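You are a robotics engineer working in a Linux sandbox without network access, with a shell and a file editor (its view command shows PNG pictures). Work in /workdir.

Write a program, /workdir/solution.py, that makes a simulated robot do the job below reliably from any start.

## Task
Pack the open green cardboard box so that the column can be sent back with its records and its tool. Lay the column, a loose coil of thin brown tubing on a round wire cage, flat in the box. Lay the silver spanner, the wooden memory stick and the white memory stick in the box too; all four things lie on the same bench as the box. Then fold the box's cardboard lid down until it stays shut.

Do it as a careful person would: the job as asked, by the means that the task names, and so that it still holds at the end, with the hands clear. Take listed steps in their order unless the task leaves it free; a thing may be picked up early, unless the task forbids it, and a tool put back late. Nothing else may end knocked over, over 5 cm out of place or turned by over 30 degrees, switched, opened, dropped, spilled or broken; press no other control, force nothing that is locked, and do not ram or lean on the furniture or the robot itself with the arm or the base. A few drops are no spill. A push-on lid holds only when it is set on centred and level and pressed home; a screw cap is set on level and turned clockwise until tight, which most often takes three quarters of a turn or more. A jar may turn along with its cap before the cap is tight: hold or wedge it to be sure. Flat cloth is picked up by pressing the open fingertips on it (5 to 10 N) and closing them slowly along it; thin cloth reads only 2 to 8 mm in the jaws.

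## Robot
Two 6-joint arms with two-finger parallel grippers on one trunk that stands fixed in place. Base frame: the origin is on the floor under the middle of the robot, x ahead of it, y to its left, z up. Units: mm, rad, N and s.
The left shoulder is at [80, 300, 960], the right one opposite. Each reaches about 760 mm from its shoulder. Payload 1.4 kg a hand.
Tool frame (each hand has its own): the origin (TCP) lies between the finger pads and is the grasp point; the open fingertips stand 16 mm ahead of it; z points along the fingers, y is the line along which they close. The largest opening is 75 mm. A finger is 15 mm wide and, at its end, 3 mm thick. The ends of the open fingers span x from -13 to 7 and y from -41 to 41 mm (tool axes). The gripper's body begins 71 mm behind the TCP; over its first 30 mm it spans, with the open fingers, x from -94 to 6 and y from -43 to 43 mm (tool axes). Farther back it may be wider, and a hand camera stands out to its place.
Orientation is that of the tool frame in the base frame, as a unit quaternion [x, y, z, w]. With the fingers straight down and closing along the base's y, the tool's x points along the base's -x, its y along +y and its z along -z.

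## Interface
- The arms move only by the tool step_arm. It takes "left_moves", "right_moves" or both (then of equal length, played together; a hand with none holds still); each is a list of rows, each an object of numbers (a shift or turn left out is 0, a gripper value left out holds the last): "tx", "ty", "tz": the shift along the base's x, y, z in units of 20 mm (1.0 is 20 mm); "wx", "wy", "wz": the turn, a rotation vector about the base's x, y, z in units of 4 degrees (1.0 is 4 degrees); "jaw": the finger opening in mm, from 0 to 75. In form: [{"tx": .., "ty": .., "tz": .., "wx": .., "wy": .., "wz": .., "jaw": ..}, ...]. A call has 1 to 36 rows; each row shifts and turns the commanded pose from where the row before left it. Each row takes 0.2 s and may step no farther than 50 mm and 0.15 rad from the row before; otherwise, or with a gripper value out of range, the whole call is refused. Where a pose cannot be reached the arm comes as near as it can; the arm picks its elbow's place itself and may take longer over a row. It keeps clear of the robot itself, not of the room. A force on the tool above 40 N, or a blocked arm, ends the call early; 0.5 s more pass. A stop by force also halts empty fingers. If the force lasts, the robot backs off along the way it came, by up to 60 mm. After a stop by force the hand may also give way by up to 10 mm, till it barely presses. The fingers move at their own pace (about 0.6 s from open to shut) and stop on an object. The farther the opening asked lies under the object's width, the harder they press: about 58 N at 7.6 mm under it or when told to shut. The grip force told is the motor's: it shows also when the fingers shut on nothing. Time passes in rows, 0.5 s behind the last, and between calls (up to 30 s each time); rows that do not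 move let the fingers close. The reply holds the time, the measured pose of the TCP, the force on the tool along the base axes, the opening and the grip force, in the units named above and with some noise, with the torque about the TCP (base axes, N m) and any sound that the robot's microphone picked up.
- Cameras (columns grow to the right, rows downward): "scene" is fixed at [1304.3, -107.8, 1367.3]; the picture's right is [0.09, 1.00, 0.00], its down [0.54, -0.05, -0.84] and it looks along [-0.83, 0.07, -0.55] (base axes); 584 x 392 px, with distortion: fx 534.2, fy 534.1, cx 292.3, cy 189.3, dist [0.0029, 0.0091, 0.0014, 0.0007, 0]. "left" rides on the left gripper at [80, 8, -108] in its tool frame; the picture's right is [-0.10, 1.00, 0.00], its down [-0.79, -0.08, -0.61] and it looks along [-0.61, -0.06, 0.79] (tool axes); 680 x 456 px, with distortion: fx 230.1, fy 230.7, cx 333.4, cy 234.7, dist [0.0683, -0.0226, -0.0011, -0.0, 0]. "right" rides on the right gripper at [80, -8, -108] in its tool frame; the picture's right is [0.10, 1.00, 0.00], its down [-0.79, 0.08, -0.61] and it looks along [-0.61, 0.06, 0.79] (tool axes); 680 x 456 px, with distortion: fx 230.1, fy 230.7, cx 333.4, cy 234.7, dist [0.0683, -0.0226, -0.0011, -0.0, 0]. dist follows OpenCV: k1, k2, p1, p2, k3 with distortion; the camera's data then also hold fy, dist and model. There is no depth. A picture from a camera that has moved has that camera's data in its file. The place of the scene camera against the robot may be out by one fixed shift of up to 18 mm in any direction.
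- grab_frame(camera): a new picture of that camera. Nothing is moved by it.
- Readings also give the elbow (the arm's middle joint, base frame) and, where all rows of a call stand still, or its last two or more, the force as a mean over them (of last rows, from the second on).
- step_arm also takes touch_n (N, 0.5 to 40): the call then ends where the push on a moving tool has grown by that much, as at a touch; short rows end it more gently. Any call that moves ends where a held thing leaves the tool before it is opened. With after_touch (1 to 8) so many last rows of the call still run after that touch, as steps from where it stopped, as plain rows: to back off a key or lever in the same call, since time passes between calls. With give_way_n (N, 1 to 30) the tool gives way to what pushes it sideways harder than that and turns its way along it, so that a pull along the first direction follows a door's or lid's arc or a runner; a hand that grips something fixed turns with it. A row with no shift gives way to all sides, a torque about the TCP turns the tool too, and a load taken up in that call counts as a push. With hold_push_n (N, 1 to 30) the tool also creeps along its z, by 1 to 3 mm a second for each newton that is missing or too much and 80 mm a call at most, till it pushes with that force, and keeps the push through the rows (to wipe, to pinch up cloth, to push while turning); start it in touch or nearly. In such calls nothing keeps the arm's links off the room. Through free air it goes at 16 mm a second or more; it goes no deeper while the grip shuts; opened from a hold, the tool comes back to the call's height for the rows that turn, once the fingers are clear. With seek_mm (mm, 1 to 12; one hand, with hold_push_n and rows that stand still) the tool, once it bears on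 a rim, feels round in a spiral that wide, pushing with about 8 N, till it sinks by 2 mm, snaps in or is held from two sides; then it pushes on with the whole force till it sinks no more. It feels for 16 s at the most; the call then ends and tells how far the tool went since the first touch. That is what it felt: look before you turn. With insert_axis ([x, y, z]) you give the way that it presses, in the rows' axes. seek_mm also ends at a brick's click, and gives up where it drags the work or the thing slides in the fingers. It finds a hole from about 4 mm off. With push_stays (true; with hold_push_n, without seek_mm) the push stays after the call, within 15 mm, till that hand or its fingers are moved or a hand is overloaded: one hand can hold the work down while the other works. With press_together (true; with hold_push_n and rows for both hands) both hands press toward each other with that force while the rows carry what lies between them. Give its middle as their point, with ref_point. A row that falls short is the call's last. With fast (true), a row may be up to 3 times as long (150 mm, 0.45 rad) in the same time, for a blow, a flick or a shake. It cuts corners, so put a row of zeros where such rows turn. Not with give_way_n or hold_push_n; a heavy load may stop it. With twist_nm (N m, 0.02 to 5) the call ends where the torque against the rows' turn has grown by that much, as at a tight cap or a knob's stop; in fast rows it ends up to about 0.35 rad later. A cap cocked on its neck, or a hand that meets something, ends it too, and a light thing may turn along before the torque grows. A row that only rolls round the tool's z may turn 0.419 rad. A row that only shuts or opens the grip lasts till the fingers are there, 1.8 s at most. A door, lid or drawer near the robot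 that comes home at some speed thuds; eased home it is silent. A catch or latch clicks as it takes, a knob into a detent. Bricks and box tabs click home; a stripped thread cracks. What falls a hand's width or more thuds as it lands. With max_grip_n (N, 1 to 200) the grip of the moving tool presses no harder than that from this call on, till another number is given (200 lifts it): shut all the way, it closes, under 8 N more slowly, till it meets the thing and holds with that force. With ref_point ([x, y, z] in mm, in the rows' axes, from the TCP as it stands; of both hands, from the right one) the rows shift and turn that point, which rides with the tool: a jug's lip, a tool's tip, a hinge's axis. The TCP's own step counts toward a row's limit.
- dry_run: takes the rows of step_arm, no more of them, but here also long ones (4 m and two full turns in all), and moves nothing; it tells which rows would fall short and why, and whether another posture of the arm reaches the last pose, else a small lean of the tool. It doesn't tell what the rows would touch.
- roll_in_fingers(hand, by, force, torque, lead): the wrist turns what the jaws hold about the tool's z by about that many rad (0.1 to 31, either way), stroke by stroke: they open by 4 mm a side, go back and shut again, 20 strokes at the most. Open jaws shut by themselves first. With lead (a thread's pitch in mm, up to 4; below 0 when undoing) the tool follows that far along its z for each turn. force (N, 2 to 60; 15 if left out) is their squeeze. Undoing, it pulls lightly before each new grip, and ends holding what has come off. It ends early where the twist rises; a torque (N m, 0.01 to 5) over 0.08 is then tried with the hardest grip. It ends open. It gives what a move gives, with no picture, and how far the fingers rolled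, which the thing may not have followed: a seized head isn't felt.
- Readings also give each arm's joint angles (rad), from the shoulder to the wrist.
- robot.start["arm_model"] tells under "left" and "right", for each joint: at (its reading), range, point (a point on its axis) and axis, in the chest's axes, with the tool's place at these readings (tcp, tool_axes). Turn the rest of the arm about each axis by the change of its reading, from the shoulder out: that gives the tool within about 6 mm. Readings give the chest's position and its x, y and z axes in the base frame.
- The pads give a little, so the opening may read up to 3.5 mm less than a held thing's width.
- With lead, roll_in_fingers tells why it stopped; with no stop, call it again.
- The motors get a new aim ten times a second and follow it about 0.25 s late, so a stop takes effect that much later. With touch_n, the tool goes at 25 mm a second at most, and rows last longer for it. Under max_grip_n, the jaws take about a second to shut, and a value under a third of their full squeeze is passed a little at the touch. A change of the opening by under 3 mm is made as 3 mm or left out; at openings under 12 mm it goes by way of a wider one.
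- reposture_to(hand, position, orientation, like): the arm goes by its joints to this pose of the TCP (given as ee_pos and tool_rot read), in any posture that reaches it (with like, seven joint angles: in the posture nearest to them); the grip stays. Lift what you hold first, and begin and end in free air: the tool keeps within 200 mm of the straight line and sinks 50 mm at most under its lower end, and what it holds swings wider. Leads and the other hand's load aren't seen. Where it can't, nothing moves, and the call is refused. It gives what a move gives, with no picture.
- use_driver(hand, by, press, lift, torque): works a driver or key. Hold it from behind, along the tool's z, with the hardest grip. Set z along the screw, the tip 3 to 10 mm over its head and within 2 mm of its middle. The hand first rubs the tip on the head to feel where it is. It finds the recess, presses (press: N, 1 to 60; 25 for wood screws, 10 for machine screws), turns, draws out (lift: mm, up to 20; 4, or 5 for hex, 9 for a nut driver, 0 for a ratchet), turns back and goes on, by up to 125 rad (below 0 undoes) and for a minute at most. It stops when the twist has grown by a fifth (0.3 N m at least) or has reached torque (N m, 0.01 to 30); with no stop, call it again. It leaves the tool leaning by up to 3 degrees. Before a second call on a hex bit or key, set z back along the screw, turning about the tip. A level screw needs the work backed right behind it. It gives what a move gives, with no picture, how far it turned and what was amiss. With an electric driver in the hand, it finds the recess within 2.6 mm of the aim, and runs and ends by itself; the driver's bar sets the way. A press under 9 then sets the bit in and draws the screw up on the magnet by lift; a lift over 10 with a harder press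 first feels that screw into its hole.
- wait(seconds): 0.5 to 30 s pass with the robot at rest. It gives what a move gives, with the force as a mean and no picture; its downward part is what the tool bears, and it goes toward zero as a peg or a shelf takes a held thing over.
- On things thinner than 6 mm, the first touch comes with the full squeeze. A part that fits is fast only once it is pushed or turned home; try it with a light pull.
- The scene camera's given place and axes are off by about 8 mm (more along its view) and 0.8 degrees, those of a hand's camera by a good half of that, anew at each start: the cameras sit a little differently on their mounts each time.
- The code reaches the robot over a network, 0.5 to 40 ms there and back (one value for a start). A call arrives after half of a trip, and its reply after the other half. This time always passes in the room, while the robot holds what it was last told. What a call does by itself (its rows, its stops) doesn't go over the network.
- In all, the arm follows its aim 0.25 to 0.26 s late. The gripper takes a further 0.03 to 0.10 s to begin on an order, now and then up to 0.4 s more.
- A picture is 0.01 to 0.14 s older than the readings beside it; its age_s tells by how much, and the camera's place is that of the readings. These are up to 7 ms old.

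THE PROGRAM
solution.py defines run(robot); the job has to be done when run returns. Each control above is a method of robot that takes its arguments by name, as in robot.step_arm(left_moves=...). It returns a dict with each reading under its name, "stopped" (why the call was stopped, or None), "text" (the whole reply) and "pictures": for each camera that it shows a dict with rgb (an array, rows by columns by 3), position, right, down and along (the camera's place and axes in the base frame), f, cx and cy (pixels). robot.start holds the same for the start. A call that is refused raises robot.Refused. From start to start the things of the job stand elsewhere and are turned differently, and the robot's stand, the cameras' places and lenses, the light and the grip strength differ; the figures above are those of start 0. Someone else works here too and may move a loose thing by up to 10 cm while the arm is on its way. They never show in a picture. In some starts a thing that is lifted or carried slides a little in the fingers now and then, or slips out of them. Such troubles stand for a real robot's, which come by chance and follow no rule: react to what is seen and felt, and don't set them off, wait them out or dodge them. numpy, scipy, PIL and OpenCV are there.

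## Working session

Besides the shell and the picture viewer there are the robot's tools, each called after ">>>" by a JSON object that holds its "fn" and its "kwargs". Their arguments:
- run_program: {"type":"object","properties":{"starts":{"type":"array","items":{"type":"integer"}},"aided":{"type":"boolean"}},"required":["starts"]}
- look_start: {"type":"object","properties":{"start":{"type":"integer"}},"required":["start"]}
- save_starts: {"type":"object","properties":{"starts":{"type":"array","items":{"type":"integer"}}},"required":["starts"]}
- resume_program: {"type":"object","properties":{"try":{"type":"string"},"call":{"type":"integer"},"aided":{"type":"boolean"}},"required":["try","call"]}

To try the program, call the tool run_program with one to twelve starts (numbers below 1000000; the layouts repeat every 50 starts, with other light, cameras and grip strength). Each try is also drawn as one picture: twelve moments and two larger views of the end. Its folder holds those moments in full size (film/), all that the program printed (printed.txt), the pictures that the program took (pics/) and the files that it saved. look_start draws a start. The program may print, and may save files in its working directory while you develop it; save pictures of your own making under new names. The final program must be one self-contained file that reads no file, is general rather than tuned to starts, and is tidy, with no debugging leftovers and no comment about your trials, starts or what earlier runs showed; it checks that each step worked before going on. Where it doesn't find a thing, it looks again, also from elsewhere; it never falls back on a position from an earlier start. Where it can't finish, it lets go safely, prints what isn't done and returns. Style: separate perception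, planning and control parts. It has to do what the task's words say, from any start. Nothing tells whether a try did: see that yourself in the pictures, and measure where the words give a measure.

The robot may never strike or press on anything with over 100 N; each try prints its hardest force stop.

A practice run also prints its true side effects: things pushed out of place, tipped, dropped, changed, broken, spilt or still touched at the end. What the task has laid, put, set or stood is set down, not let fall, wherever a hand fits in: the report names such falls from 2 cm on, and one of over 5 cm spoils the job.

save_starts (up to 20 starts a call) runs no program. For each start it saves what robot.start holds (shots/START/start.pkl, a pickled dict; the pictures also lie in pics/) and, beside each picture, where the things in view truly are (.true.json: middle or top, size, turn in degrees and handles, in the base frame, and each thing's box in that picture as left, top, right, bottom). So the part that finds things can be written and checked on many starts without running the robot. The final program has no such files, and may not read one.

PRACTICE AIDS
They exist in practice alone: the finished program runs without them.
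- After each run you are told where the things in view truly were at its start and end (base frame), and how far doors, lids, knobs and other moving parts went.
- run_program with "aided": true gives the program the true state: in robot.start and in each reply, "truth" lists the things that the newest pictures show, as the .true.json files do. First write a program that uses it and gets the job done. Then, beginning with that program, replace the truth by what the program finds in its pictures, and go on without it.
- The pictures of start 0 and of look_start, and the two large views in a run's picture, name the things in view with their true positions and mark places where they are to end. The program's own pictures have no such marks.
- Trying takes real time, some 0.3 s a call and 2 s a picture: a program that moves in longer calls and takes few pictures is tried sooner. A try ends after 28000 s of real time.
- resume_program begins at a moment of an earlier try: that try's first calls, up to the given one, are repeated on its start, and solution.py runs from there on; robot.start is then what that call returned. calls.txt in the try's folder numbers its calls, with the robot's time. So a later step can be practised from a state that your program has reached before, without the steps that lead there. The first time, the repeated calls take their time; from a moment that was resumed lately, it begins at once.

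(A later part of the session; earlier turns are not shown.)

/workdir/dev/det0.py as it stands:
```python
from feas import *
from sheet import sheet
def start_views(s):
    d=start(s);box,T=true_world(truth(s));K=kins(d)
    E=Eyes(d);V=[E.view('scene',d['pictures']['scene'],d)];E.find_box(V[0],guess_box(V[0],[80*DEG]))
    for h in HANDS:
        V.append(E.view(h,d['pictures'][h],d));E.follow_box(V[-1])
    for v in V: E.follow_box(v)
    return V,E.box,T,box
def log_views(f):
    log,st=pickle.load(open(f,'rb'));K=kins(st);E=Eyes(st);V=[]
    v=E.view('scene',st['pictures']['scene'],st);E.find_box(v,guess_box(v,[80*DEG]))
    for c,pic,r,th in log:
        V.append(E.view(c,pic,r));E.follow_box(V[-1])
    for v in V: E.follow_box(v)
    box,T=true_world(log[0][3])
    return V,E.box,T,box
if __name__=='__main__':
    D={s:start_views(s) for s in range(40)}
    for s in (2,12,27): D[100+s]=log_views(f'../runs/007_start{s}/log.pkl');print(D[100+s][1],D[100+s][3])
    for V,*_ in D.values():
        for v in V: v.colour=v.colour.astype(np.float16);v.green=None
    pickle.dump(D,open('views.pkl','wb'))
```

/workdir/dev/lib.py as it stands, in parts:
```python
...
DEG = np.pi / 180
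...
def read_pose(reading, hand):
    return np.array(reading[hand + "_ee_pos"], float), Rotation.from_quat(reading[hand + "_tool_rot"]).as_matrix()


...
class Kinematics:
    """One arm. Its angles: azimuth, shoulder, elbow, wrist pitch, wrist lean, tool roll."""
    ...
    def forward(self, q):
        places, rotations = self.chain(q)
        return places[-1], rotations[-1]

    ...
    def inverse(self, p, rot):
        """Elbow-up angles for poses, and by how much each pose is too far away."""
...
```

```bash
cd /workdir/dev; cat > fr1.py <<'E'
from lib import *
import pickle
np.set_printoptions(precision=2,suppress=True,linewidth=200)
for s in (12,27):
    data,st=pickle.load(open(f'../runs/008_start{s}/log.pkl','rb'))
    k=Kinematics(st['arm_model']['right'],np.array(st['chest position']))
    tgt=None
    for i,row in enumerate(data[:7*(9 if s==12 else 4)]):
        tag,qc,qm,dq,F=row[:5]
        if tag=='down': tgt=qc
        if tag=='goto': print('---',k.forward(qc)[0]);tgt=qc
        if tag=='up': tgt=qc
        print(f'{tag:6s} meas-cmd',(qm-qc)/DEG,' dq',None if dq is None else dq/DEG,' perr',k.forward(qm)[0]-k.forward(tgt)[0],F)
E
python fr1.py; tail -5 ../runs/008_start12/printed.txt; head -30 ../runs/008_start12/calls.txt
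```

```text
--- [ 583.83 -333.96  872.87]
goto   meas-cmd [-0.05 -0.78  0.32  0.16 -0.41 -0.14]  dq None  perr [-1.03  0.66  4.53] [-11.8  -2.2  -2. ]
down   meas-cmd [ 0.03 -1.03 -0.05  0.4  -0.27 -0.04]  dq [ 0.    1.9   5.73 -7.63  0.    0.  ]  perr [0.87 1.06 8.63] [-2.7 -1.1  1.2]
still  meas-cmd [ 0.02 -1.06 -0.01  0.38 -0.27 -0.05]  dq None  perr [0.77 0.96 8.73] [-0.7 -1.4  2. ]
corr0  meas-cmd [ 0.03 -1.46  0.95 -0.7  -0.39 -0.07]  dq [-0.02  1.06  0.01 -0.38  0.27  0.05]  perr [ 0.37  0.46 -0.67] [5.1 0.4 2.4]
corr1  meas-cmd [ 0.01 -1.28  1.52 -0.92 -0.36 -0.06]  dq [-0.01  0.4  -0.96  1.08  0.11  0.02]  perr [-2.33 -0.34 -4.17] [-5.4 -1.3  0.4]
corr2  meas-cmd [ 0.03 -0.84  0.7  -0.29 -0.22 -0.03]  dq [ 0.02 -0.17 -0.56  0.23 -0.03 -0.01]  perr [ 0.57 -0.24 -0.07] [-4.8 -0.7 -0.5]
up     meas-cmd [-0.05  0.33  1.74 -1.19 -0.28 -0.19]  dq [ 0.   -1.9  -5.73  7.63  0.    0.  ]  perr [ -3.74   0.14 -11.18] [ 0.5 -0.7 -2.2]
--- [ 475.91 -364.54  871.98]
goto   meas-cmd [ 0.07  0.57 -0.03 -0.01  0.25  0.39]  dq None  perr [-0.41 -0.06 -3.68] [ 7.   2.  -0.6]
down   meas-cmd [ 0.1  -0.63 -0.44  0.29  0.28  0.38]  dq [ 0.    3.67  4.44 -8.11  0.    0.  ]  perr [ 3.19 -0.16  6.42] [-0.1  1.6  2. ]
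still  meas-cmd [ 0.1  -0.65 -0.41  0.28  0.28  0.38]  dq None  perr [ 3.09 -0.16  6.42] [0.3 0.6 1.5]
corr0  meas-cmd [ 0.19 -0.68 -0.22  0.17  0.44  0.44]  dq [-0.1   0.65  0.41 -0.28 -0.28 -0.38]  perr [-0.61  0.24 -0.48] [-0.3  0.6  1.7]
corr1  meas-cmd [ 0.27 -0.72 -0.02  0.05  0.59  0.5 ]  dq [-0.09  0.04 -0.2   0.11 -0.16 -0.06]  perr [-0.61  0.24 -0.48] [0.2 1.  1.6]
corr2  meas-cmd [ 0.27 -0.75  0.18 -0.15  0.41  0.19]  dq [-0.09  0.04 -0.2   0.11 -0.16 -0.06]  perr [-0.51  0.44 -0.68] [0.2 0.9 1.6]
up     meas-cmd [ 0.17  0.63  1.04 -0.85  0.25  0.23]  dq [ 0.   -3.67 -4.44  8.11  0.    0.  ]  perr [-3.34  0.83 -8.58] [-1.4 -0.2 -4. ]
--- [ 600.3  -357.78  879.46]
goto   meas-cmd [ 0.19 -1.11  1.05 -0.73  0.36  0.17]  dq None  perr [0.6  0.78 5.24] [ 8.7 -1.5  2.3]
down   meas-cmd [ 0.12 -0.47 -0.62  0.44  0.32  0.35]  dq [ 0.   -0.2   9.48 -9.28  0.    0.  ]  perr [1.7  0.18 7.14] [-4.6  2.7  0.9]
still  meas-cmd [ 0.12 -0.47 -0.64  0.47  0.32  0.35]  dq None  perr [1.7  0.18 7.24] [0.4 0.2 0.6]
corr0  meas-cmd [ 0.23 -0.58 -0.24  0.21  0.61  0.18]  dq [-0.12  0.47  0.64 -0.47 -0.32 -0.35]  perr [-0.4   0.18 -0.96] [-2.1  0.4  0.1]
corr1  meas-cmd [ 0.21 -0.83  0.54 -0.14  0.3   0.07]  dq [-0.11  0.1  -0.4   0.26 -0.29  0.17]  perr [-1.4   0.78 -1.46] [-13.2   2.9  -0.3]
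corr2  meas-cmd [ 0.11 -0.41 -0.35  0.52 -0.01 -0.01]  dq [ 0.02  0.25 -0.78  0.35  0.3   0.11]  perr [ 0.4  -0.12  0.34] [-9.7  2.1 -1. ]
up     meas-cmd [ 0.12 -0.43  0.77 -0.22  0.05 -0.01]  dq [ 0.    0.2  -9.48  9.28  0.    0.  ]  perr [-1.31  1.12  0.06] [-7.4  1.9 -2. ]
--- [ 535.47 -457.9   935.38]
goto   meas-cmd [ 0.15  0.92 -0.4   0.4  -0.49 -0.32]  dq None  perr [ 0.23  2.5  -6.08] [ 1.4 -1.7  0.1]
down   meas-cmd [-0.    0.37 -0.11  0.19 -0.57 -0.34]  dq [ 0.    0.19  8.77 -8.96  0.    0.  ]  perr [-0.27  1.5  -2.78] [ 4.4 -0.6  1.2]
still  meas-cmd [-0.    0.37 -0.11  0.19 -0.57 -0.34]  dq None  perr [-0.27  1.5  -2.78] [4.5 0.5 0.5]
corr0  meas-cmd [ 0.07  0.7  -0.18  0.32 -0.36 -0.4 ]  dq [ 0.   -0.37  0.11 -0.19  0.57  0.34]  perr [-0.57  0.2  -2.48] [-1.  -0.1 -0.8]
corr1  meas-cmd [ 0.16  0.91 -0.1   0.21 -0.18 -0.46]  dq [-0.08 -0.33  0.07 -0.13 -0.2   0.06]  perr [-0.07  0.2  -1.98] [ 9.2 -3.   0.2]
corr2  meas-cmd [ 0.15  0.77  0.12  0.05 -0.   -0.36]  dq [-0.09 -0.2  -0.08  0.12 -0.18  0.06]  perr [-0.37 -0.4   0.12] [ 8.3 -2.1 -0.4]
up     meas-cmd [ 0.15  0.29  0.92 -0.5  -0.05 -0.49]  dq [ 0.   -0.19 -8.77  8.96  0.    0.  ]  perr [-1.19  1.47 -6.86] [-3.3  0.8 -3.5]
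--- [ 406.88 -446.53  925.1 ]
goto   meas-cmd [-0.35  0.36 -0.14  0.41 -0.51 -0.36]  dq None  perr [-1.48 -0.77 -2.4 ] [ 5.  -1.8  1.2]
down   meas-cmd [-0.34 -0.81 -0.03  0.35 -0.51 -0.39]  dq [ 0.    3.58  5.79 -9.37  0.    0.  ]  perr [-0.58 -0.97  4.2 ] [-1.8  0.2  2.5]
still  meas-cmd [-0.33 -0.83 -0.01  0.35 -0.5  -0.38]  dq None  perr [-0.68 -0.87  4.2 ] [-0.1 -0.9  2.6]
corr0  meas-cmd [-0.23 -0.79 -0.14  0.69 -0.51 -0.06]  dq [ 0.33  0.83  0.01 -0.35  0.5   0.38]  perr [-0.08  0.93 -0.1 ] [-1.1 -1.5  2.8]
corr1  meas-cmd [-0.16 -0.7  -0.24  0.88 -0.5  -0.07]  dq [-0.1  -0.04  0.13 -0.33  0.01 -0.32]  perr [-0.08  0.43 -0.3 ] [ 0.  -0.2  2. ]
corr2  meas-cmd [-0.02 -0.6  -0.27  0.92 -0.3   0.07]  dq [-0.06 -0.09  0.1  -0.19 -0.    0.01]  perr [ 0.12  0.43 -0.3 ] [-0.7 -1.4  2.2]
up     meas-cmd [-0.1   0.36  0.92 -0.5  -0.4   0.12]  dq [ 0.   -3.58 -5.79  9.37  0.    0.  ]  perr [-2.88  1.19 -6.99] [-1.2 -1.4 -2.4]
--- [ 487.56 -310.06  901.52]
goto   meas-cmd [-0.21 -0.7   0.68 -0.25  0.36  0.74]  dq None  perr [-2.06 -2.34  1.98] [-6.5 -1.4 -1.3]
down   meas-cmd [-0.22 -0.74 -0.23  0.45  0.37  0.62]  dq [ 0.    2.22  5.86 -8.08  0.    0.  ]  perr [ 0.24 -2.34  6.28] [0.3 1.1 1.9]
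still  meas-cmd [-0.22 -0.73 -0.22  0.43  0.37  0.62]  dq None  perr [ 0.24 -2.34  6.18] [-0.7  0.7  1.1]
corr0  meas-cmd [-0.33 -1.18  0.63 -0.23  0.28  0.36]  dq [ 0.22  0.73  0.22 -0.43 -0.37 -0.62]  perr [-1.06 -0.74 -0.42] [ 1.1 -0.3  1.2]
corr1  meas-cmd [-0.36 -1.01  1.31 -0.63 -0.02  0.17]  dq [ 0.11  0.45 -0.85  0.66  0.09  0.25]  perr [-2.36  0.36 -4.32] [-4.8 -1.1  0. ]
corr2  meas-cmd [-0.26 -0.61  0.83 -0.24 -0.21  0.2 ]  dq [ 0.03 -0.17 -0.69  0.4   0.29  0.19]  perr [ 0.34  1.36 -0.92] [-6.6 -0.9 -1.2]
up     meas-cmd [-0.2   0.93  0.18  0.1  -0.21  0.18]  dq [ 0.   -2.22 -5.86  8.08  0.    0.  ]  perr [-2.5  -0.99 -7.68] [ 0.  -0.1 -2.4]
--- [ 509.46 -319.7   876.35]
goto   meas-cmd [ 0.29 -1.03  1.07 -0.53  0.41 -0.09]  dq None  perr [-1.26  1.1   3.05] [-6.8  1.6 -0.6]
down   meas-cmd [ 0.24 -1.07  0.37 -0.03  0.48 -0.13]  dq [ 0.    1.84  5.99 -7.82  0.    0.  ]  perr [0.44 0.4  6.45] [0.5 0.  1. ]
still  meas-cmd [ 0.24 -1.07  0.37 -0.03  0.48 -0.13]  dq None  perr [0.44 0.4  6.45] [0.  0.6 1.4]
corr0  meas-cmd [ 0.07 -1.2   0.85 -0.26  0.26 -0.31]  dq [-0.24  1.07 -0.37  0.03 -0.48  0.13]  perr [-1.26 -0.8  -1.05] [-8.5  0.8  0.5]
corr1  meas-cmd [-0.07 -1.04  1.09 -0.33  0.08 -0.36]  dq [ 0.18  0.12 -0.48  0.23  0.22  0.19]  perr [-1.36 -0.5  -2.15] [-6.6  0.8 -0.1]
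corr2  meas-cmd [-0.13 -0.76  0.96 -0.29 -0.08 -0.1 ]  dq [ 0.13 -0.16 -0.24  0.07  0.17  0.05]  perr [-0.16  0.2  -1.55] [-7.   0.6 -0.9]
up     meas-cmd [-0.12  0.81  0.72 -0.2  -0.07 -0.16]  dq [ 0.   -1.84 -5.99  7.82  0.    0.  ]  perr [-3.83 -0.61 -9.09] [-1.   0.4 -2.6]
--- [ 443.84 -468.42  895.56]
goto   meas-cmd [ 0.04  0.51 -0.19  0.36 -0.27 -0.35]  dq None  perr [-0.74  1.32 -3.06] [ 8.2 -1.7  0.4]
down   meas-cmd [-0.05 -0.99 -0.02  0.4  -0.21 -0.13]  dq [ 0.    3.45  5.1  -8.55  0.    0.  ]  perr [0.26 0.12 6.44] [-1.9  1.2  2. ]
still  meas-cmd [-0.02 -1.   -0.04  0.45 -0.23 -0.17]  dq None  perr [0.26 0.32 6.54] [-0.6  0.3  2.1]
corr0  meas-cmd [-0.12 -0.88  0.2   0.3  -0.52 -0.38]  dq [ 0.02  1.    0.04 -0.45  0.23  0.17]  perr [-1.04  0.52 -1.96] [-1.5  1.3  1.4]
corr1  meas-cmd [-0.01 -0.75  0.49  0.11 -0.16 -0.53]  dq [ 0.09 -0.13 -0.24  0.15  0.29  0.21]  perr [-1.34  0.22 -2.16] [-1.4  0.4  0.7]
corr2  meas-cmd [-0.03 -0.6   0.67 -0.04 -0.   -0.45]  dq [-0.11 -0.13 -0.29  0.19 -0.36  0.15]  perr [-0.94 -0.28 -1.76] [-0.1  0.9  0. ]
up     meas-cmd [ 0.01  0.29  0.85 -0.47  0.14 -0.33]  dq [ 0.   -3.45 -5.1   8.55  0.    0.  ]  perr [-3.31  0.86 -6.12] [-2.5  1.3 -3.2]
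--- [ 520.92 -470.92  904.99]
goto   meas-cmd [ 0.13 -0.95  0.85 -0.46  0.35  0.29]  dq None  perr [-0.92  0.82  3.51] [-8.8  5.2 -2.3]
down   meas-cmd [ 0.01 -1.26  0.39 -0.06  0.34  0.35]  dq [ 0.    1.85  6.16 -8.01  0.    0.  ]  perr [-0.02 -0.68  8.21] [ 0.6 -0.4  1.6]
still  meas-cmd [ 0.02 -1.17  0.2   0.15  0.37  0.34]  dq None  perr [-0.02 -0.68  8.21] [0.3 0.3 1.3]
corr0  meas-cmd [-0.   -0.92  0.39  0.06  0.15  0.33]  dq [-0.02  1.17 -0.2  -0.15 -0.37 -0.34]  perr [-0.82  0.82 -2.79] [-7.5  4.   0.1]
corr1  meas-cmd [ 0.07 -0.73  0.48 -0.16 -0.01  0.35]  dq [ 0.03 -0.25 -0.18  0.08  0.22  0.01]  perr [ 0.48  1.02 -1.69] [ 4.2 -1.4  1. ]
corr2  meas-cmd [ 0.02 -0.52  0.5  -0.03 -0.23  0.32]  dq [-0.08 -0.19 -0.09  0.22  0.16 -0.02]  perr [-0.82  0.62 -1.79] [-3.8  2.6 -3.3]
up     meas-cmd [ 0.08  0.6   0.72 -0.19 -0.09  0.38]  dq [ 0.   -1.85 -6.16  8.01  0.    0.  ]  perr [-2.59  2.53 -8.46] [ 1.7  0.7 -1.7]
--- [ 583.83 -333.96  872.87]
goto   meas-cmd [-0.04 -1.03  1.01 -0.28 -0.34 -0.4 ]  dq None  perr [-2.13  0.46  3.53] [-12.   -1.2  -0.7]
down   meas-cmd [-0.05 -1.16  0.1   0.13 -0.33 -0.27]  dq [ 0.    1.89  5.75 -7.64  0.    0.  ]  perr [1.27 0.56 9.23] [-0.4  0.9  1.7]
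still  meas-cmd [-0.05 -1.1   0.01  0.16 -0.33 -0.27]  dq None  perr [1.47 0.56 9.13] [-0.5 -1.   0.9]
corr0  meas-cmd [-0.07 -1.39  0.94 -0.62 -0.37 -0.38]  dq [ 0.05  1.1  -0.01 -0.16  0.33  0.27]  perr [-1.03 -0.14 -1.67] [-7.9 -1.3  0.6]
corr1  meas-cmd [-0.11 -1.26  1.43 -1.02 -0.44 -0.48]  dq [ 0.02  0.29 -0.93  0.78  0.04  0.11]  perr [-1.23 -0.24 -3.37] [-12.1  -2.5   0.1]
corr2  meas-cmd [-0.23 -1.05  0.87 -0.43 -0.47 -0.4 ]  dq [ 0.04 -0.13 -0.49  0.4   0.07  0.1 ]  perr [-0.03 -1.04  0.53] [1.4 0.7 0.7]
up     meas-cmd [-0.25  0.38  0.63 -0.6  -0.51 -0.42]  dq [ 0.   -1.89 -5.75  7.64  0.    0.  ]  perr [-1.44 -0.96 -6.68] [-9.  -0.9 -2.8]
--- [ 475.91 -364.54  871.98]
goto   meas-cmd [ 0.37  0.77 -0.17 -0.01  0.56  0.4 ]  dq None  perr [ 0.29  1.24 -4.18] [ 9.5  0.7 -0.4]
down   meas-cmd [ 0.17 -0.83 -0.21  0.22  0.51  0.13]  dq [ 0.    3.66  4.45 -8.11  0.    0.  ]  perr [ 2.29 -0.36  6.92] [-0.8  0.9  2.5]
still  meas-cmd [ 0.17 -0.84 -0.22  0.24  0.51  0.13]  dq None  perr [ 2.29 -0.36  7.02] [-0.5 -0.6  2. ]
corr0  meas-cmd [ 0.16 -0.92  0.01  0.    0.41  0.05]  dq [-0.17  0.84  0.22 -0.24 -0.51 -0.13]  perr [-0.31  0.24 -0.38] [-4.6  0.3  1.5]
corr1  meas-cmd [ 0.14 -1.    0.33 -0.34  0.3  -0.05]  dq [ 0.01  0.08 -0.23  0.24  0.1   0.08]  perr [-0.51  0.14 -0.78] [-1.1 -0.2  1.4]
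corr2  meas-cmd [ 0.1  -0.99  0.75 -0.7   0.25 -0.13]  dq [ 0.02  0.07 -0.33  0.35  0.11  0.1 ]  perr [-1.21 -0.06 -1.68] [-4.7  1.2  0.7]
up     meas-cmd [ 0.19  0.53  1.06 -0.81  0.16 -0.13]  dq [ 0.   -3.66 -4.45  8.11  0.    0.  ]  perr [-3.62  1.13 -8.07] [ 0.8  0.4 -1.3]
--- [ 600.3  -357.78  879.46]
goto   meas-cmd [ 0.14 -1.16  1.09 -0.61  0.39  0.1 ]  dq None  perr [-0.    0.28  5.34] [-8.6  1.6 -0.8]
down   meas-cmd [ 0.06  0.33  1.18 -0.4   0.2   0.1 ]  dq [ 0.   -0.25  9.56 -9.32  0.    0.  ]  perr [-4.4   0.58 -8.76] [ 7.6 -0.5 -1.1]
still  meas-cmd [ 0.06  0.32  1.16 -0.38  0.2   0.1 ]  dq None  perr [-4.4   0.58 -8.66] [ 9.5 -0.6 -0.4]
corr0  meas-cmd [ 0.15  0.47  1.56 -0.46  0.36  0.24]  dq [-0.06 -0.32 -1.16  0.38 -0.2  -0.1 ]  perr [-1.8   0.58 -3.36] [-0.3  0.2 -1.7]
corr1  meas-cmd [ 0.14  0.19  1.38 -0.71 -0.    0.06]  dq [-0.08 -0.15 -0.39  0.08 -0.16 -0.15]  perr [2.6  0.58 3.74] [ 8.9 -0.4 -0.4]
corr2  meas-cmd [ 0.16 -0.15  1.46 -0.68 -0.25 -0.12]  dq [0.01 0.28 0.18 0.25 0.36 0.18]  perr [0.4  0.78 2.74] [-8.4  1.8 -2.4]
up     meas-cmd [ 0.1  -1.05  1.08 -0.6  -0.21 -0.12]  dq [ 0.    0.25 -9.56  9.32  0.    0.  ]  perr [0.12 1.53 4.56] [-4.5  0.7 -1.4]
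--- [ 535.47 -457.9   935.38]
goto   meas-cmd [ 0.19  0.8   0.12 -0.   -0.42 -0.54]  dq None  perr [-0.07  2.6  -7.38] [10.4 -3.9  1.2]
down   meas-cmd [ 0.15  0.3   0.71 -0.31 -0.36 -0.13]  dq [ 0.    0.18  8.8  -8.97  0.    0.  ]  perr [-1.57  2.8  -6.08] [ 4.4 -0.8  0.3]
still  meas-cmd [ 0.15  0.3   0.71 -0.31 -0.36 -0.13]  dq None  perr [-1.57  2.8  -6.08] [ 4.4 -0.9  1. ]
corr0  meas-cmd [ 0.26  0.6   1.31 -0.53 -0.33  0.  ]  dq [-0.15 -0.3  -0.71  0.31  0.36  0.13]  perr [-1.77  1.6  -5.48] [-3.  1. -2.]
corr1  meas-cmd [ 0.26  0.61  1.25 -0.44 -0.16 -0.01]  dq [-0.12 -0.3  -0.6   0.22 -0.03 -0.13]  perr [-0.27 -0.5   0.22] [-1.3  0.7 -2.2]
corr2  meas-cmd [ 0.09  0.7   0.98 -0.23 -0.15 -0.04]  dq [ 0.01 -0.01  0.07 -0.09 -0.17  0.02]  perr [-0.27 -1.5   0.42] [ 1.2  0.8 -2.2]
up     meas-cmd [ 0.12 -0.2   1.06 -0.79 -0.15 -0.05]  dq [ 0.   -0.18 -8.8   8.97  0.    0.  ]  perr [-0.11  1.54 -3.24] [-4.3  1.8 -2.2]
right_joint angles: [-0.162, 0.367, 0.0, 1.827, 0.89, 1.421, -0.609]
right_elbow: [172.8, -319.0, 1206.1]
right joints allow a turn about the tool's z of: [2.793, -1.396]
chest position: [-0.1, -0.0, 960.0]
chest axes: [[1.0, 0.0, 0.0], [0.0, 1.0, 0.0], [0.0, 0.0, 1.0]]
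1 5.4 s step_arm
2 6.9 s step_arm
3 7.7 s step_arm
4 8.4 s step_arm
5 9.2 s step_arm
6 9.9 s step_arm
7 11.6 s step_arm
8 17.2 s step_arm
9 18.8 s step_arm
10 19.5 s step_arm
11 20.2 s step_arm
12 21.0 s step_arm
13 21.7 s step_arm
14 23.5 s step_arm
15 31.2 s step_arm
16 32.9 s step_arm
17 33.6 s step_arm
18 34.4 s step_arm
19 35.1 s step_arm
20 35.9 s step_arm
21 37.6 s step_arm
22 41.5 s step_arm
23 43.1 s step_arm
24 43.8 s step_arm
25 44.6 s step_arm
26 45.3 s step_arm
27 46.0 s step_arm
28 47.8 s step_arm
29 54.9 s step_arm
30 56.6 s step_arm
```

```bash
cd /workdir/dev; cat > fr2.py <<'E'
from lib import *
import pickle
np.set_printoptions(precision=2,suppress=True,linewidth=200)
R=[]
for s in (12,27):
    data,st=pickle.load(open(f'../runs/008_start{s}/log.pkl','rb'))
    k=Kinematics(st['arm_model']['right'],np.array(st['chest position']))
    print(read_pose(st,'right')[0])
    for row in data:
        if row[0] in('down','up'):
            qc=row[1]
            # local direction at the end
            p,r=k.forward(qc); sg=1 if row[0]=='up' else -1
            dq=qc-k.inverse(p-[0,0,sg*15],r)[0]
            R.append((s,qc,row[2],dq,k))
for sc in (0.1,0.3,0.6,1):
  S=np.array([np.tanh(r[3]/DEG/sc) for r in R]);E=np.array([r[2]-r[1] for r in R])/DEG
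  A=np.c_[np.ones(len(S)),S[:,1:3]]
  W=np.linalg.lstsq(A,E,rcond=None)[0]
  res=np.array([r[4].forward(r[2])[0]-r[4].forward(r[1]+(a@W)*DEG)[0] for r,a in zip(R,A)])
  raw=np.array([r[4].forward(r[2])[0]-r[4].forward(r[1])[0] for r in R])
  print(sc,'\n',W,'\nraw',raw.std(0),np.abs(raw).max(0),'res',res.std(0),np.abs(res).max(0))
E
python fr2.py
```

```text
[ 397.5 -300.8  884.7]
[ 399.  -298.7  884.2]
0.1 
 [[-0.01 -0.08  0.32 -0.02  0.01  0.01]
 [ 0.03 -0.5   0.12 -0.07 -0.   -0.05]
 [-0.03 -0.17 -0.5   0.37  0.03  0.06]] 
raw [1.97 1.09 7.01] [ 4.67  2.8  11.18] res [1.07 0.97 3.41] [ 4.97  2.87 15.66]
0.3 
 [[-0.01 -0.09  0.33 -0.03  0.01  0.01]
 [ 0.04 -0.65  0.11 -0.05 -0.   -0.07]
 [-0.03 -0.07 -0.48  0.36  0.03  0.08]] 
raw [1.97 1.09 7.01] [ 4.67  2.8  11.18] res [1.04 0.97 3.13] [ 4.66  2.91 14.18]
0.6 
 [[-0.01 -0.08  0.34 -0.04  0.01  0.01]
 [ 0.04 -0.8   0.05  0.   -0.   -0.09]
 [-0.03 -0.03 -0.44  0.32  0.03  0.08]] 
raw [1.97 1.09 7.01] [ 4.67  2.8  11.18] res [1.02 0.97 2.89] [ 4.34  2.92 12.59]
1 
 [[-0.01 -0.08  0.34 -0.04  0.01  0.01]
 [ 0.03 -0.92 -0.02  0.08 -0.01 -0.1 ]
 [-0.02 -0.07 -0.4   0.28  0.03  0.08]] 
raw [1.97 1.09 7.01] [ 4.67  2.8  11.18] res [1.01 0.97 2.91] [ 4.26  2.88 12.13]
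```

```bash
cd /workdir; grep -h -i -E "short|stopped|stop" runs/*/printed.txt | cut -c1-400 | sort | uniq -c | head -20; cat runs/008_start12/printed.txt | head -40; cat dev/exp3.py; cat dev/t5.py dev/det1.py dev/truth.py
```

```text
      1   stopped stopped in row 1 (left hand): the force on the tool passed its limit at 40 N (the readings are from after the stop); the commanded pose is now the measured one
      8 ['stopped', 'text', 'taken', 'truth', 'pictures'] 0.6
      1 ['stopped', 'text', 'taken', 'truth', 'pictures'] 0.7
      1 ['stopped', 'text', 'taken', 'truth', 'pictures'] 0.8
      1 ['stopped', 'text', 'taken', 'truth', 'pictures'] 0.9
      1 chest axes: [[1.0, 0.0, 0.0], [0.0, 1.0, 0.0], [0.0, 0.0, 1.0]] dict_keys(['stopped', 'text', 't', 'left_ee_pos', 'left_tool_rot', 'left_ft_force', 'left_moment', 'left_gripper_width', 'left_grasp_force', 'left_joint angles', 'left_elbow', 'right_ee_pos', 'right_tool_rot', 'right_ft_force', 'right_moment', 'right_gripper_width', 'right_grasp_force', 'right_joint angles', 'right_elbow', "right join
      1 {'stopped': None, 'text': 'every row is in reach', 'every row is in reach': '', 'truth': [{'name': 'capillary column', 'centre': [661.0, 278.0, 767.0], 'size': [168.0, 168.0, 34.0], 'yaw': 115.0, 'tilt': 0, 'foot_top_z': [750.0, 784.0]}, {'name': 'column box', 'top': [600.0, -25.0, 753.0], 'size': [290.0, 200.0], 'yaw': -22.0}, {'name': 'wooden memory stick', 'centre': [510.0, -304.0, 755.0], 'siz
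t: 162.9
left_ee_pos: [397.9, 299.3, 885.3]
left_tool_rot: [0.005, 1.0, 0.003, 0.002]
left_ft_force: [-0.3, 0.1, -0.7]
left_moment: [0.02, 0.02, -0.01]
left_gripper_width: 74.9
left_grasp_force: 0.1
left_joint angles: [0.007, 0.466, 0.0, 1.625, 1.045, 1.578, -0.003]
left_elbow: [198.9, 298.9, 1196.1]
right_ee_pos: [382.5, -352.7, 868.5]
right_tool_rot: [-0.223, 0.971, 0.059, 0.056]
right_ft_force: [1.5, 0.2, -1.8]
right_moment: [-0.03, -0.03, -0.08]
right_gripper_width: 74.9
right_grasp_force: 0.2
right_joint angles: [-0.162, 0.367, 0.0, 1.827, 0.89, 1.421, -0.609]
right_elbow: [172.8, -319.0, 1206.1]
right joints allow a turn about the tool's z of: [2.793, -1.396]
chest position: [-0.1, -0.0, 960.0]
chest axes: [[1.0, 0.0, 0.0], [0.0, 1.0, 0.0], [0.0, 0.0, 1.0]]
def run(robot):
    x=X(robot);b=x.box
    def col(tag):
        x.pic('scene','left');t=x.th['capillary column'];print(tag,t['centre'],'tilt',t['tilt'],t['foot_top_z'],'p',x.pose('left')[0],'w',x.r['left_gripper_width'],x.r['left_grasp_force'],x.r['left_ft_force'],x.r.get('heard'))
    for head,pitch,roll,side,z,g in((90,0,-30,-1,3,25),(45,25,-18,-1,3,60)):
        c=np.array(x.th['capillary column']['centre'])
        R=tool_rotation(head*DEG,pitch*DEG,roll*DEG)
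        yv=turn(2,head*DEG)[:,1]
        if yv[0]>0.1: side=-1
        elif yv[0]<-0.1: side=1
        if head==90: R=tool_rotation(head*DEG,pitch*DEG,30*DEG)@np.eye(3) if tool_rotation(head*DEG,0,30*DEG)[0,2]>0 else tool_rotation(head*DEG,0,-30*DEG)
        p=c+side*74*yv+[0,0,z]
        print('tool z',R[:,2].round(2).tolist(),'p',p)
        x.goto('left',p-R[:,2]*70,R,jaw=55,things=[])
        x.line('left',p,step=8);x.line('left',x.cmd['left'][0]+p-x.pose('left')[0],step=4);col('down')
        x.poses('left',[x.cmd['left'][0]],[R],jaw=0,max_grip_n=g);col('shut')
        p0=x.cmd['left'][0]
        x.line('left',p0+[0,0,70]);col('up')
        x.r=robot.wait(seconds=5);col('wait')
        x.line('left',p0+[0,0,12 if roll else 0],step=5);col('set')
        x.poses('left',[x.cmd['left'][0]],[R],jaw=50);col('open')
        x.line('left',p0-R[:,2]*80);col('off')
    x.goto('left',[380,450,950],tool_rotation(0,.5),things=[])
    # drag the box by its front wall
    R=tool_rotation(b.yaw,15*DEG)
    p=b.world(np.array([-40,-106,830.]))
    x.goto('right',p+[0,0,60],R,jaw=40);x.line('right',p);x.poses('right',[p],[R],jaw=0,max_grip_n=30)
    def bx(tag):
        x.pic('scene');print(tag,x.th['column box']['centre'],x.th['column box']['yaw'],x.th['column box']['tilt'],x.r.get('heard'));x.say('right')
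    bx('grip')
    c=np.array([b.x,b.y,830.])
    for a in (10,20,30,40):
        x.line('right',c+[0,1.5*a,0]+turn(2,-a*DEG)@(p-c),turn(2,-a*DEG)@R,step=5);bx(f'turn {a}')
    x.poses('right',[x.cmd['right'][0]],[x.cmd['right'][1]],jaw=40)
    x.line('right',x.cmd['right'][0]+[-15,0,70]);bx('off')
    x.save()
from feas import *
from multiprocessing import Pool
np.set_printoptions(precision=1,suppress=True,linewidth=200)
def job(s):
    d=start(s);box,T=true_world(truth(s));K=kins(d);t=time.time()
    E=Eyes(d);v=E.view('scene',d['pictures']['scene'],d)
    g=guess_box(v,[80*DEG]);fits=[E.calibration.fit_box(v,b) for b in g]
    ok=E.find_box(v,g)
    err=lambda b:np.array([b.x-box.x,b.y-box.y,wrap(b.yaw-box.yaw)/DEG,(b.lid-box.lid)/DEG])
    o=f'{s:2d} {ok} guess {err(g[0])} fit {err(E.box)} '+' '.join(f'{f.count}/{f.share:.2f}/{f.surprise:.0f}' for f in fits[:3])
    for h in HANDS:
        v=E.view(h,d['pictures'][h],d);f=E.calibration.fit_box(v);E.settle(v,f);o+=f' | {h in E.mount_known:d} {f.count}/{f.share:.2f}/{f.surprise:.0f}'
    return o+f' {err(E.box)} {time.time()-t:.1f}'
with Pool(2) as p:
    for o in p.imap(job,range(40)): print(o,flush=True)
from det0 import *
from multiprocessing import Pool
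import lib
np.set_printoptions(precision=0,suppress=True,linewidth=200)
D=pickle.load(open('views.pkl','rb'))
for k in KINDS: lib.TEMPLATES[k]=replace(TEMPLATES[k],threshold=-9)
def job(s):
    V,box,T,tb=D[s];rng=np.random.default_rng(0);t0=time.time();o=f'{s:2d}'
    for v in V:v.colour=v.colour.astype(np.float32)
    if len(sys.argv)>1:V=V[:1]
    known=[]
    for k in (COLUMN,WOODEN_STICK,SPANNER,WHITE_STICK):
        t,sc=find_thing(k,V,box,BENCH_AREA,known,rng)
        tr=[x for kk,x in T.items() if kk==k][0];c=box.world(tb.local(tr.centre))
        e=np.linalg.norm((t.centre-c)[:2]);known.append(Thing(k,c,tr.yaw))
        t2,sc2=find_thing(k,V,box,BENCH_AREA,known,rng)
        o+=f' | {sc:.2f} ({sc2:5.2f}) e{e:3.0f} a{wrap(t.yaw-tr.yaw)/DEG*(k is not COLUMN):4.0f}'+(' !' if e>15 else '  ')
    return o+f' {time.time()-t0:.1f}'
with Pool(2) as p:
    for o in p.imap(job,range(40)): print(o,flush=True)
import json,pickle
def truth(s):
    th={}
    for c in ['scene','left','right']:
        for t in json.load(open(f'/workdir/shots/{s}/pics/000_{c}.true.json'))['things']:
            th[t['name']+('T' if 'top' in t else '')]=t
    return th
def start(s): return pickle.load(open(f'/workdir/shots/{s}/start.pkl','rb'))
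```

```bash
cd /workdir; cat dev/exp2.py dev/exp4.py dev/feas5.py dev/feas4.py; grep -E "^(grip|turn|off)" runs/006_start35/printed.txt runs/005_start35/printed.txt | cut -c1-200; cat runs/003_start0/printed.txt | grep -i -E "reach|short" | cut -c1-300
```

```text
def run(robot):
    x=X(robot);b=x.box
    # close-ups of the column
    c=x.T[COLUMN].centre
    x.goto('left',c+[-100,0,50],tool_rotation(0,.3));x.pic('left')
    x.goto('left',c+[-95,0,20],tool_rotation(0,.6));x.pic('left')
    x.goto('left',[380,400,950],tool_rotation(0,.5))
    # open the lid further
    R=tool_rotation(50*DEG,70*DEG)
    def on(a,r,off,xx=80):
        o,L=b.lid_frame(a*DEG);return o+L@[xx,r,off]
    x.goto('right',on(80,180,-60),R,jaw=0)
    for a in (85,95,100,103):
        x.line('right',on(a,180,-12),step=5);x.pic('scene');x.say('right',f'open {a}')
    x.line('right',on(80,180,-80));x.pic('scene');x.say('right','back')
    x.r=robot.wait(seconds=10);x.pic('scene');x.say('right','wait')
    x.box.lid=x.th['column box lid']['now']*DEG
    x.goto('right',[380,-350,950],tool_rotation(0,.5))
    # close it
    a0=x.box.lid/DEG
    R=tool_rotation(-40*DEG,60*DEG)
    x.goto('left',on(a0,160,50,50),R,jaw=0)
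    for a in (70,55,40,25,10,3,0,-2):
        R=tool_rotation(-40*DEG,(35+25*max(a,0)/70)*DEG)
        x.line('left',on(a+7,160,15,50),R,step=6) if a>3 else 0
        x.line('left',on(a,160,15,50),R,step=6);x.pic('scene');x.say('left',f'close {a}')
        x.line('left',on(a+12,160,15,50),R,step=6);x.pic('scene');x.say('left',f'   eased')
    x.line('left',on(30,160,15,50),R,step=6);x.r=robot.wait(seconds=10);x.pic('scene');x.say('left',f'   end')
    x.save()
def run(robot):
    x=X(robot);b=x.box;rng=x.rng
    x.pic('scene')
    for h,sg in(('left',1),('right',-1)):
        x.pic(h)
        pic=robot.start['pictures'][h];p0,R0=x.pose(h)
        cp=R0.T@(pic['position']-p0);cR=R0.T@np.array([pic['right'],pic['down'],pic['along']]).T
        n=0
        while n<22:
            p=np.array([rng.uniform(280,620),sg*rng.uniform(100,450),rng.uniform(790,1050)])
            R=tool_rotation(rng.uniform(-2.2,2.2),rng.uniform(-.3,.9),rng.uniform(-.5,.5))
            q,room=x.K[h].solve(p,R)
            if room<.15 or x.body(h,75).clearance(q)<30: continue
            d=(np.array([b.x,b.y,860])-(p+R@cp))@(R@cR)
            if d[2]<200 or not(abs(d[0]/d[2])<.8 and -.6<d[1]/d[2]<.05): continue
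            x.goto(h,p,R,jaw=75);x.pic(h);n+=1
        x.goto(h,[330,sg*450,960],tool_rotation(sg*.5,.4))
    x.save()
from feas import *
from multiprocessing import Pool
np.set_printoptions(precision=1,suppress=True,linewidth=200)
def job(s):
    d=start(s);box,T=true_world(truth(s));K=kins(d);rng=np.random.default_rng(0);t=time.time()
    out=f'{s:2d} {box.x:.0f},{box.y:4.0f},{box.yaw/DEG:4.0f}: '
    for h in HANDS:
        x,c=plan_swing(K[h],World(box,[]),LID_WIDE,rng)
        out+=f'{c:4.0f} '
    box=replace(box,lid=LID_WIDE)
    for dy in (-40,-20,20,40):
        out+=f' | {dy}:'
        for h in HANDS:
            x,c=plan_carry(K[h],World(box,[]),replace(box,yaw=box.yaw+dy*DEG),rng);out+=f' {min(c,999):3.0f}'
    return out+f' {time.time()-t:.1f}'
with Pool(2) as p:
    for o in p.imap(job,[1,2,4,5,6,7,8,10,13,14,15,16,17,18,19,20,21,24,31,32,34,36,38,39]): print(o,flush=True)
from feas import *
from multiprocessing import Pool
def job(s):
    d=start(s);box,T=true_world(truth(s));K=kins(d);rng=np.random.default_rng(0);t=time.time()
    out=f'{s:2d} {box.x:.0f},{box.y:4.0f},{box.yaw/DEG:4.0f}: '
    for k in (COLUMN,SPANNER,WHITE_STICK):
        h='left' if k is COLUMN else 'right';sg=1 if k is COLUMN else -1
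        out+=' | '
        for lid,dy in ((80,0),(100,0),(100,20*sg),(100,40*sg)):
            b=replace(box,lid=lid*DEG,yaw=box.yaw+dy*DEG)
            w=World(b,[v for kk,v in T.items() if kk is not k])
            tr=plan_transfer(K[h],w,T[k],rng)
            out+=f'{tr.lay_cost:3.0f}+{tr.grasp_cost:<2.0f} '
            if tr.cost<5: break
    return out+f' {time.time()-t:.1f}'
with Pool(2) as p:
    for o in p.imap(job,range(40)): print(o,flush=True)
runs/006_start35/printed.txt:off [554.0, 350.0, 767.0] tilt 0 [750.0, 784.0] p [436.4 351.5 848.5] w 50.4 0.1 [0.8, -0.9, -2.3] None
runs/006_start35/printed.txt:off [576.0, 358.0, 767.0] tilt 0 [750.0, 784.0] p [475.2 394.2 822.5] w 50.3 0.1 [5.0, 1.4, -0.8] None
runs/006_start35/printed.txt:grip [572.0, 0.0, 799.0] 0.0 0 None
runs/006_start35/printed.txt:turn 10 [574.0, 8.0, 799.0] -9.0 0 None
runs/006_start35/printed.txt:turn 20 [575.0, 23.0, 800.0] -20.0 1 None
runs/006_start35/printed.txt:turn 30 [578.0, 41.0, 804.0] -30.0 3 None
runs/006_start35/printed.txt:turn 40 [578.0, 54.0, 806.0] -39.0 4 None
runs/006_start35/printed.txt:off [579.0, 56.0, 799.0] -39.0 0 None
runs/005_start35/printed.txt:off [560.0, 348.0, 767.0] tilt 0 [750.0, 784.0] p [520.8 274.1 829. ] w 50.1 0.1 [5.7, -0.7, -1.5] None
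{'stopped': None, 'text': 'every row is in reach', 'every row is in reach': '', 'truth': [{'name': 'capillary column', 'centre': [661.0, 278.0, 767.0], 'size': [168.0, 168.0, 34.0], 'yaw': 115.0, 'tilt': 0, 'foot_top_z': [750.0, 784.0]}, {'name': 'column box', 'top': [600.0, -25.0, 753.0], 'size': [
```

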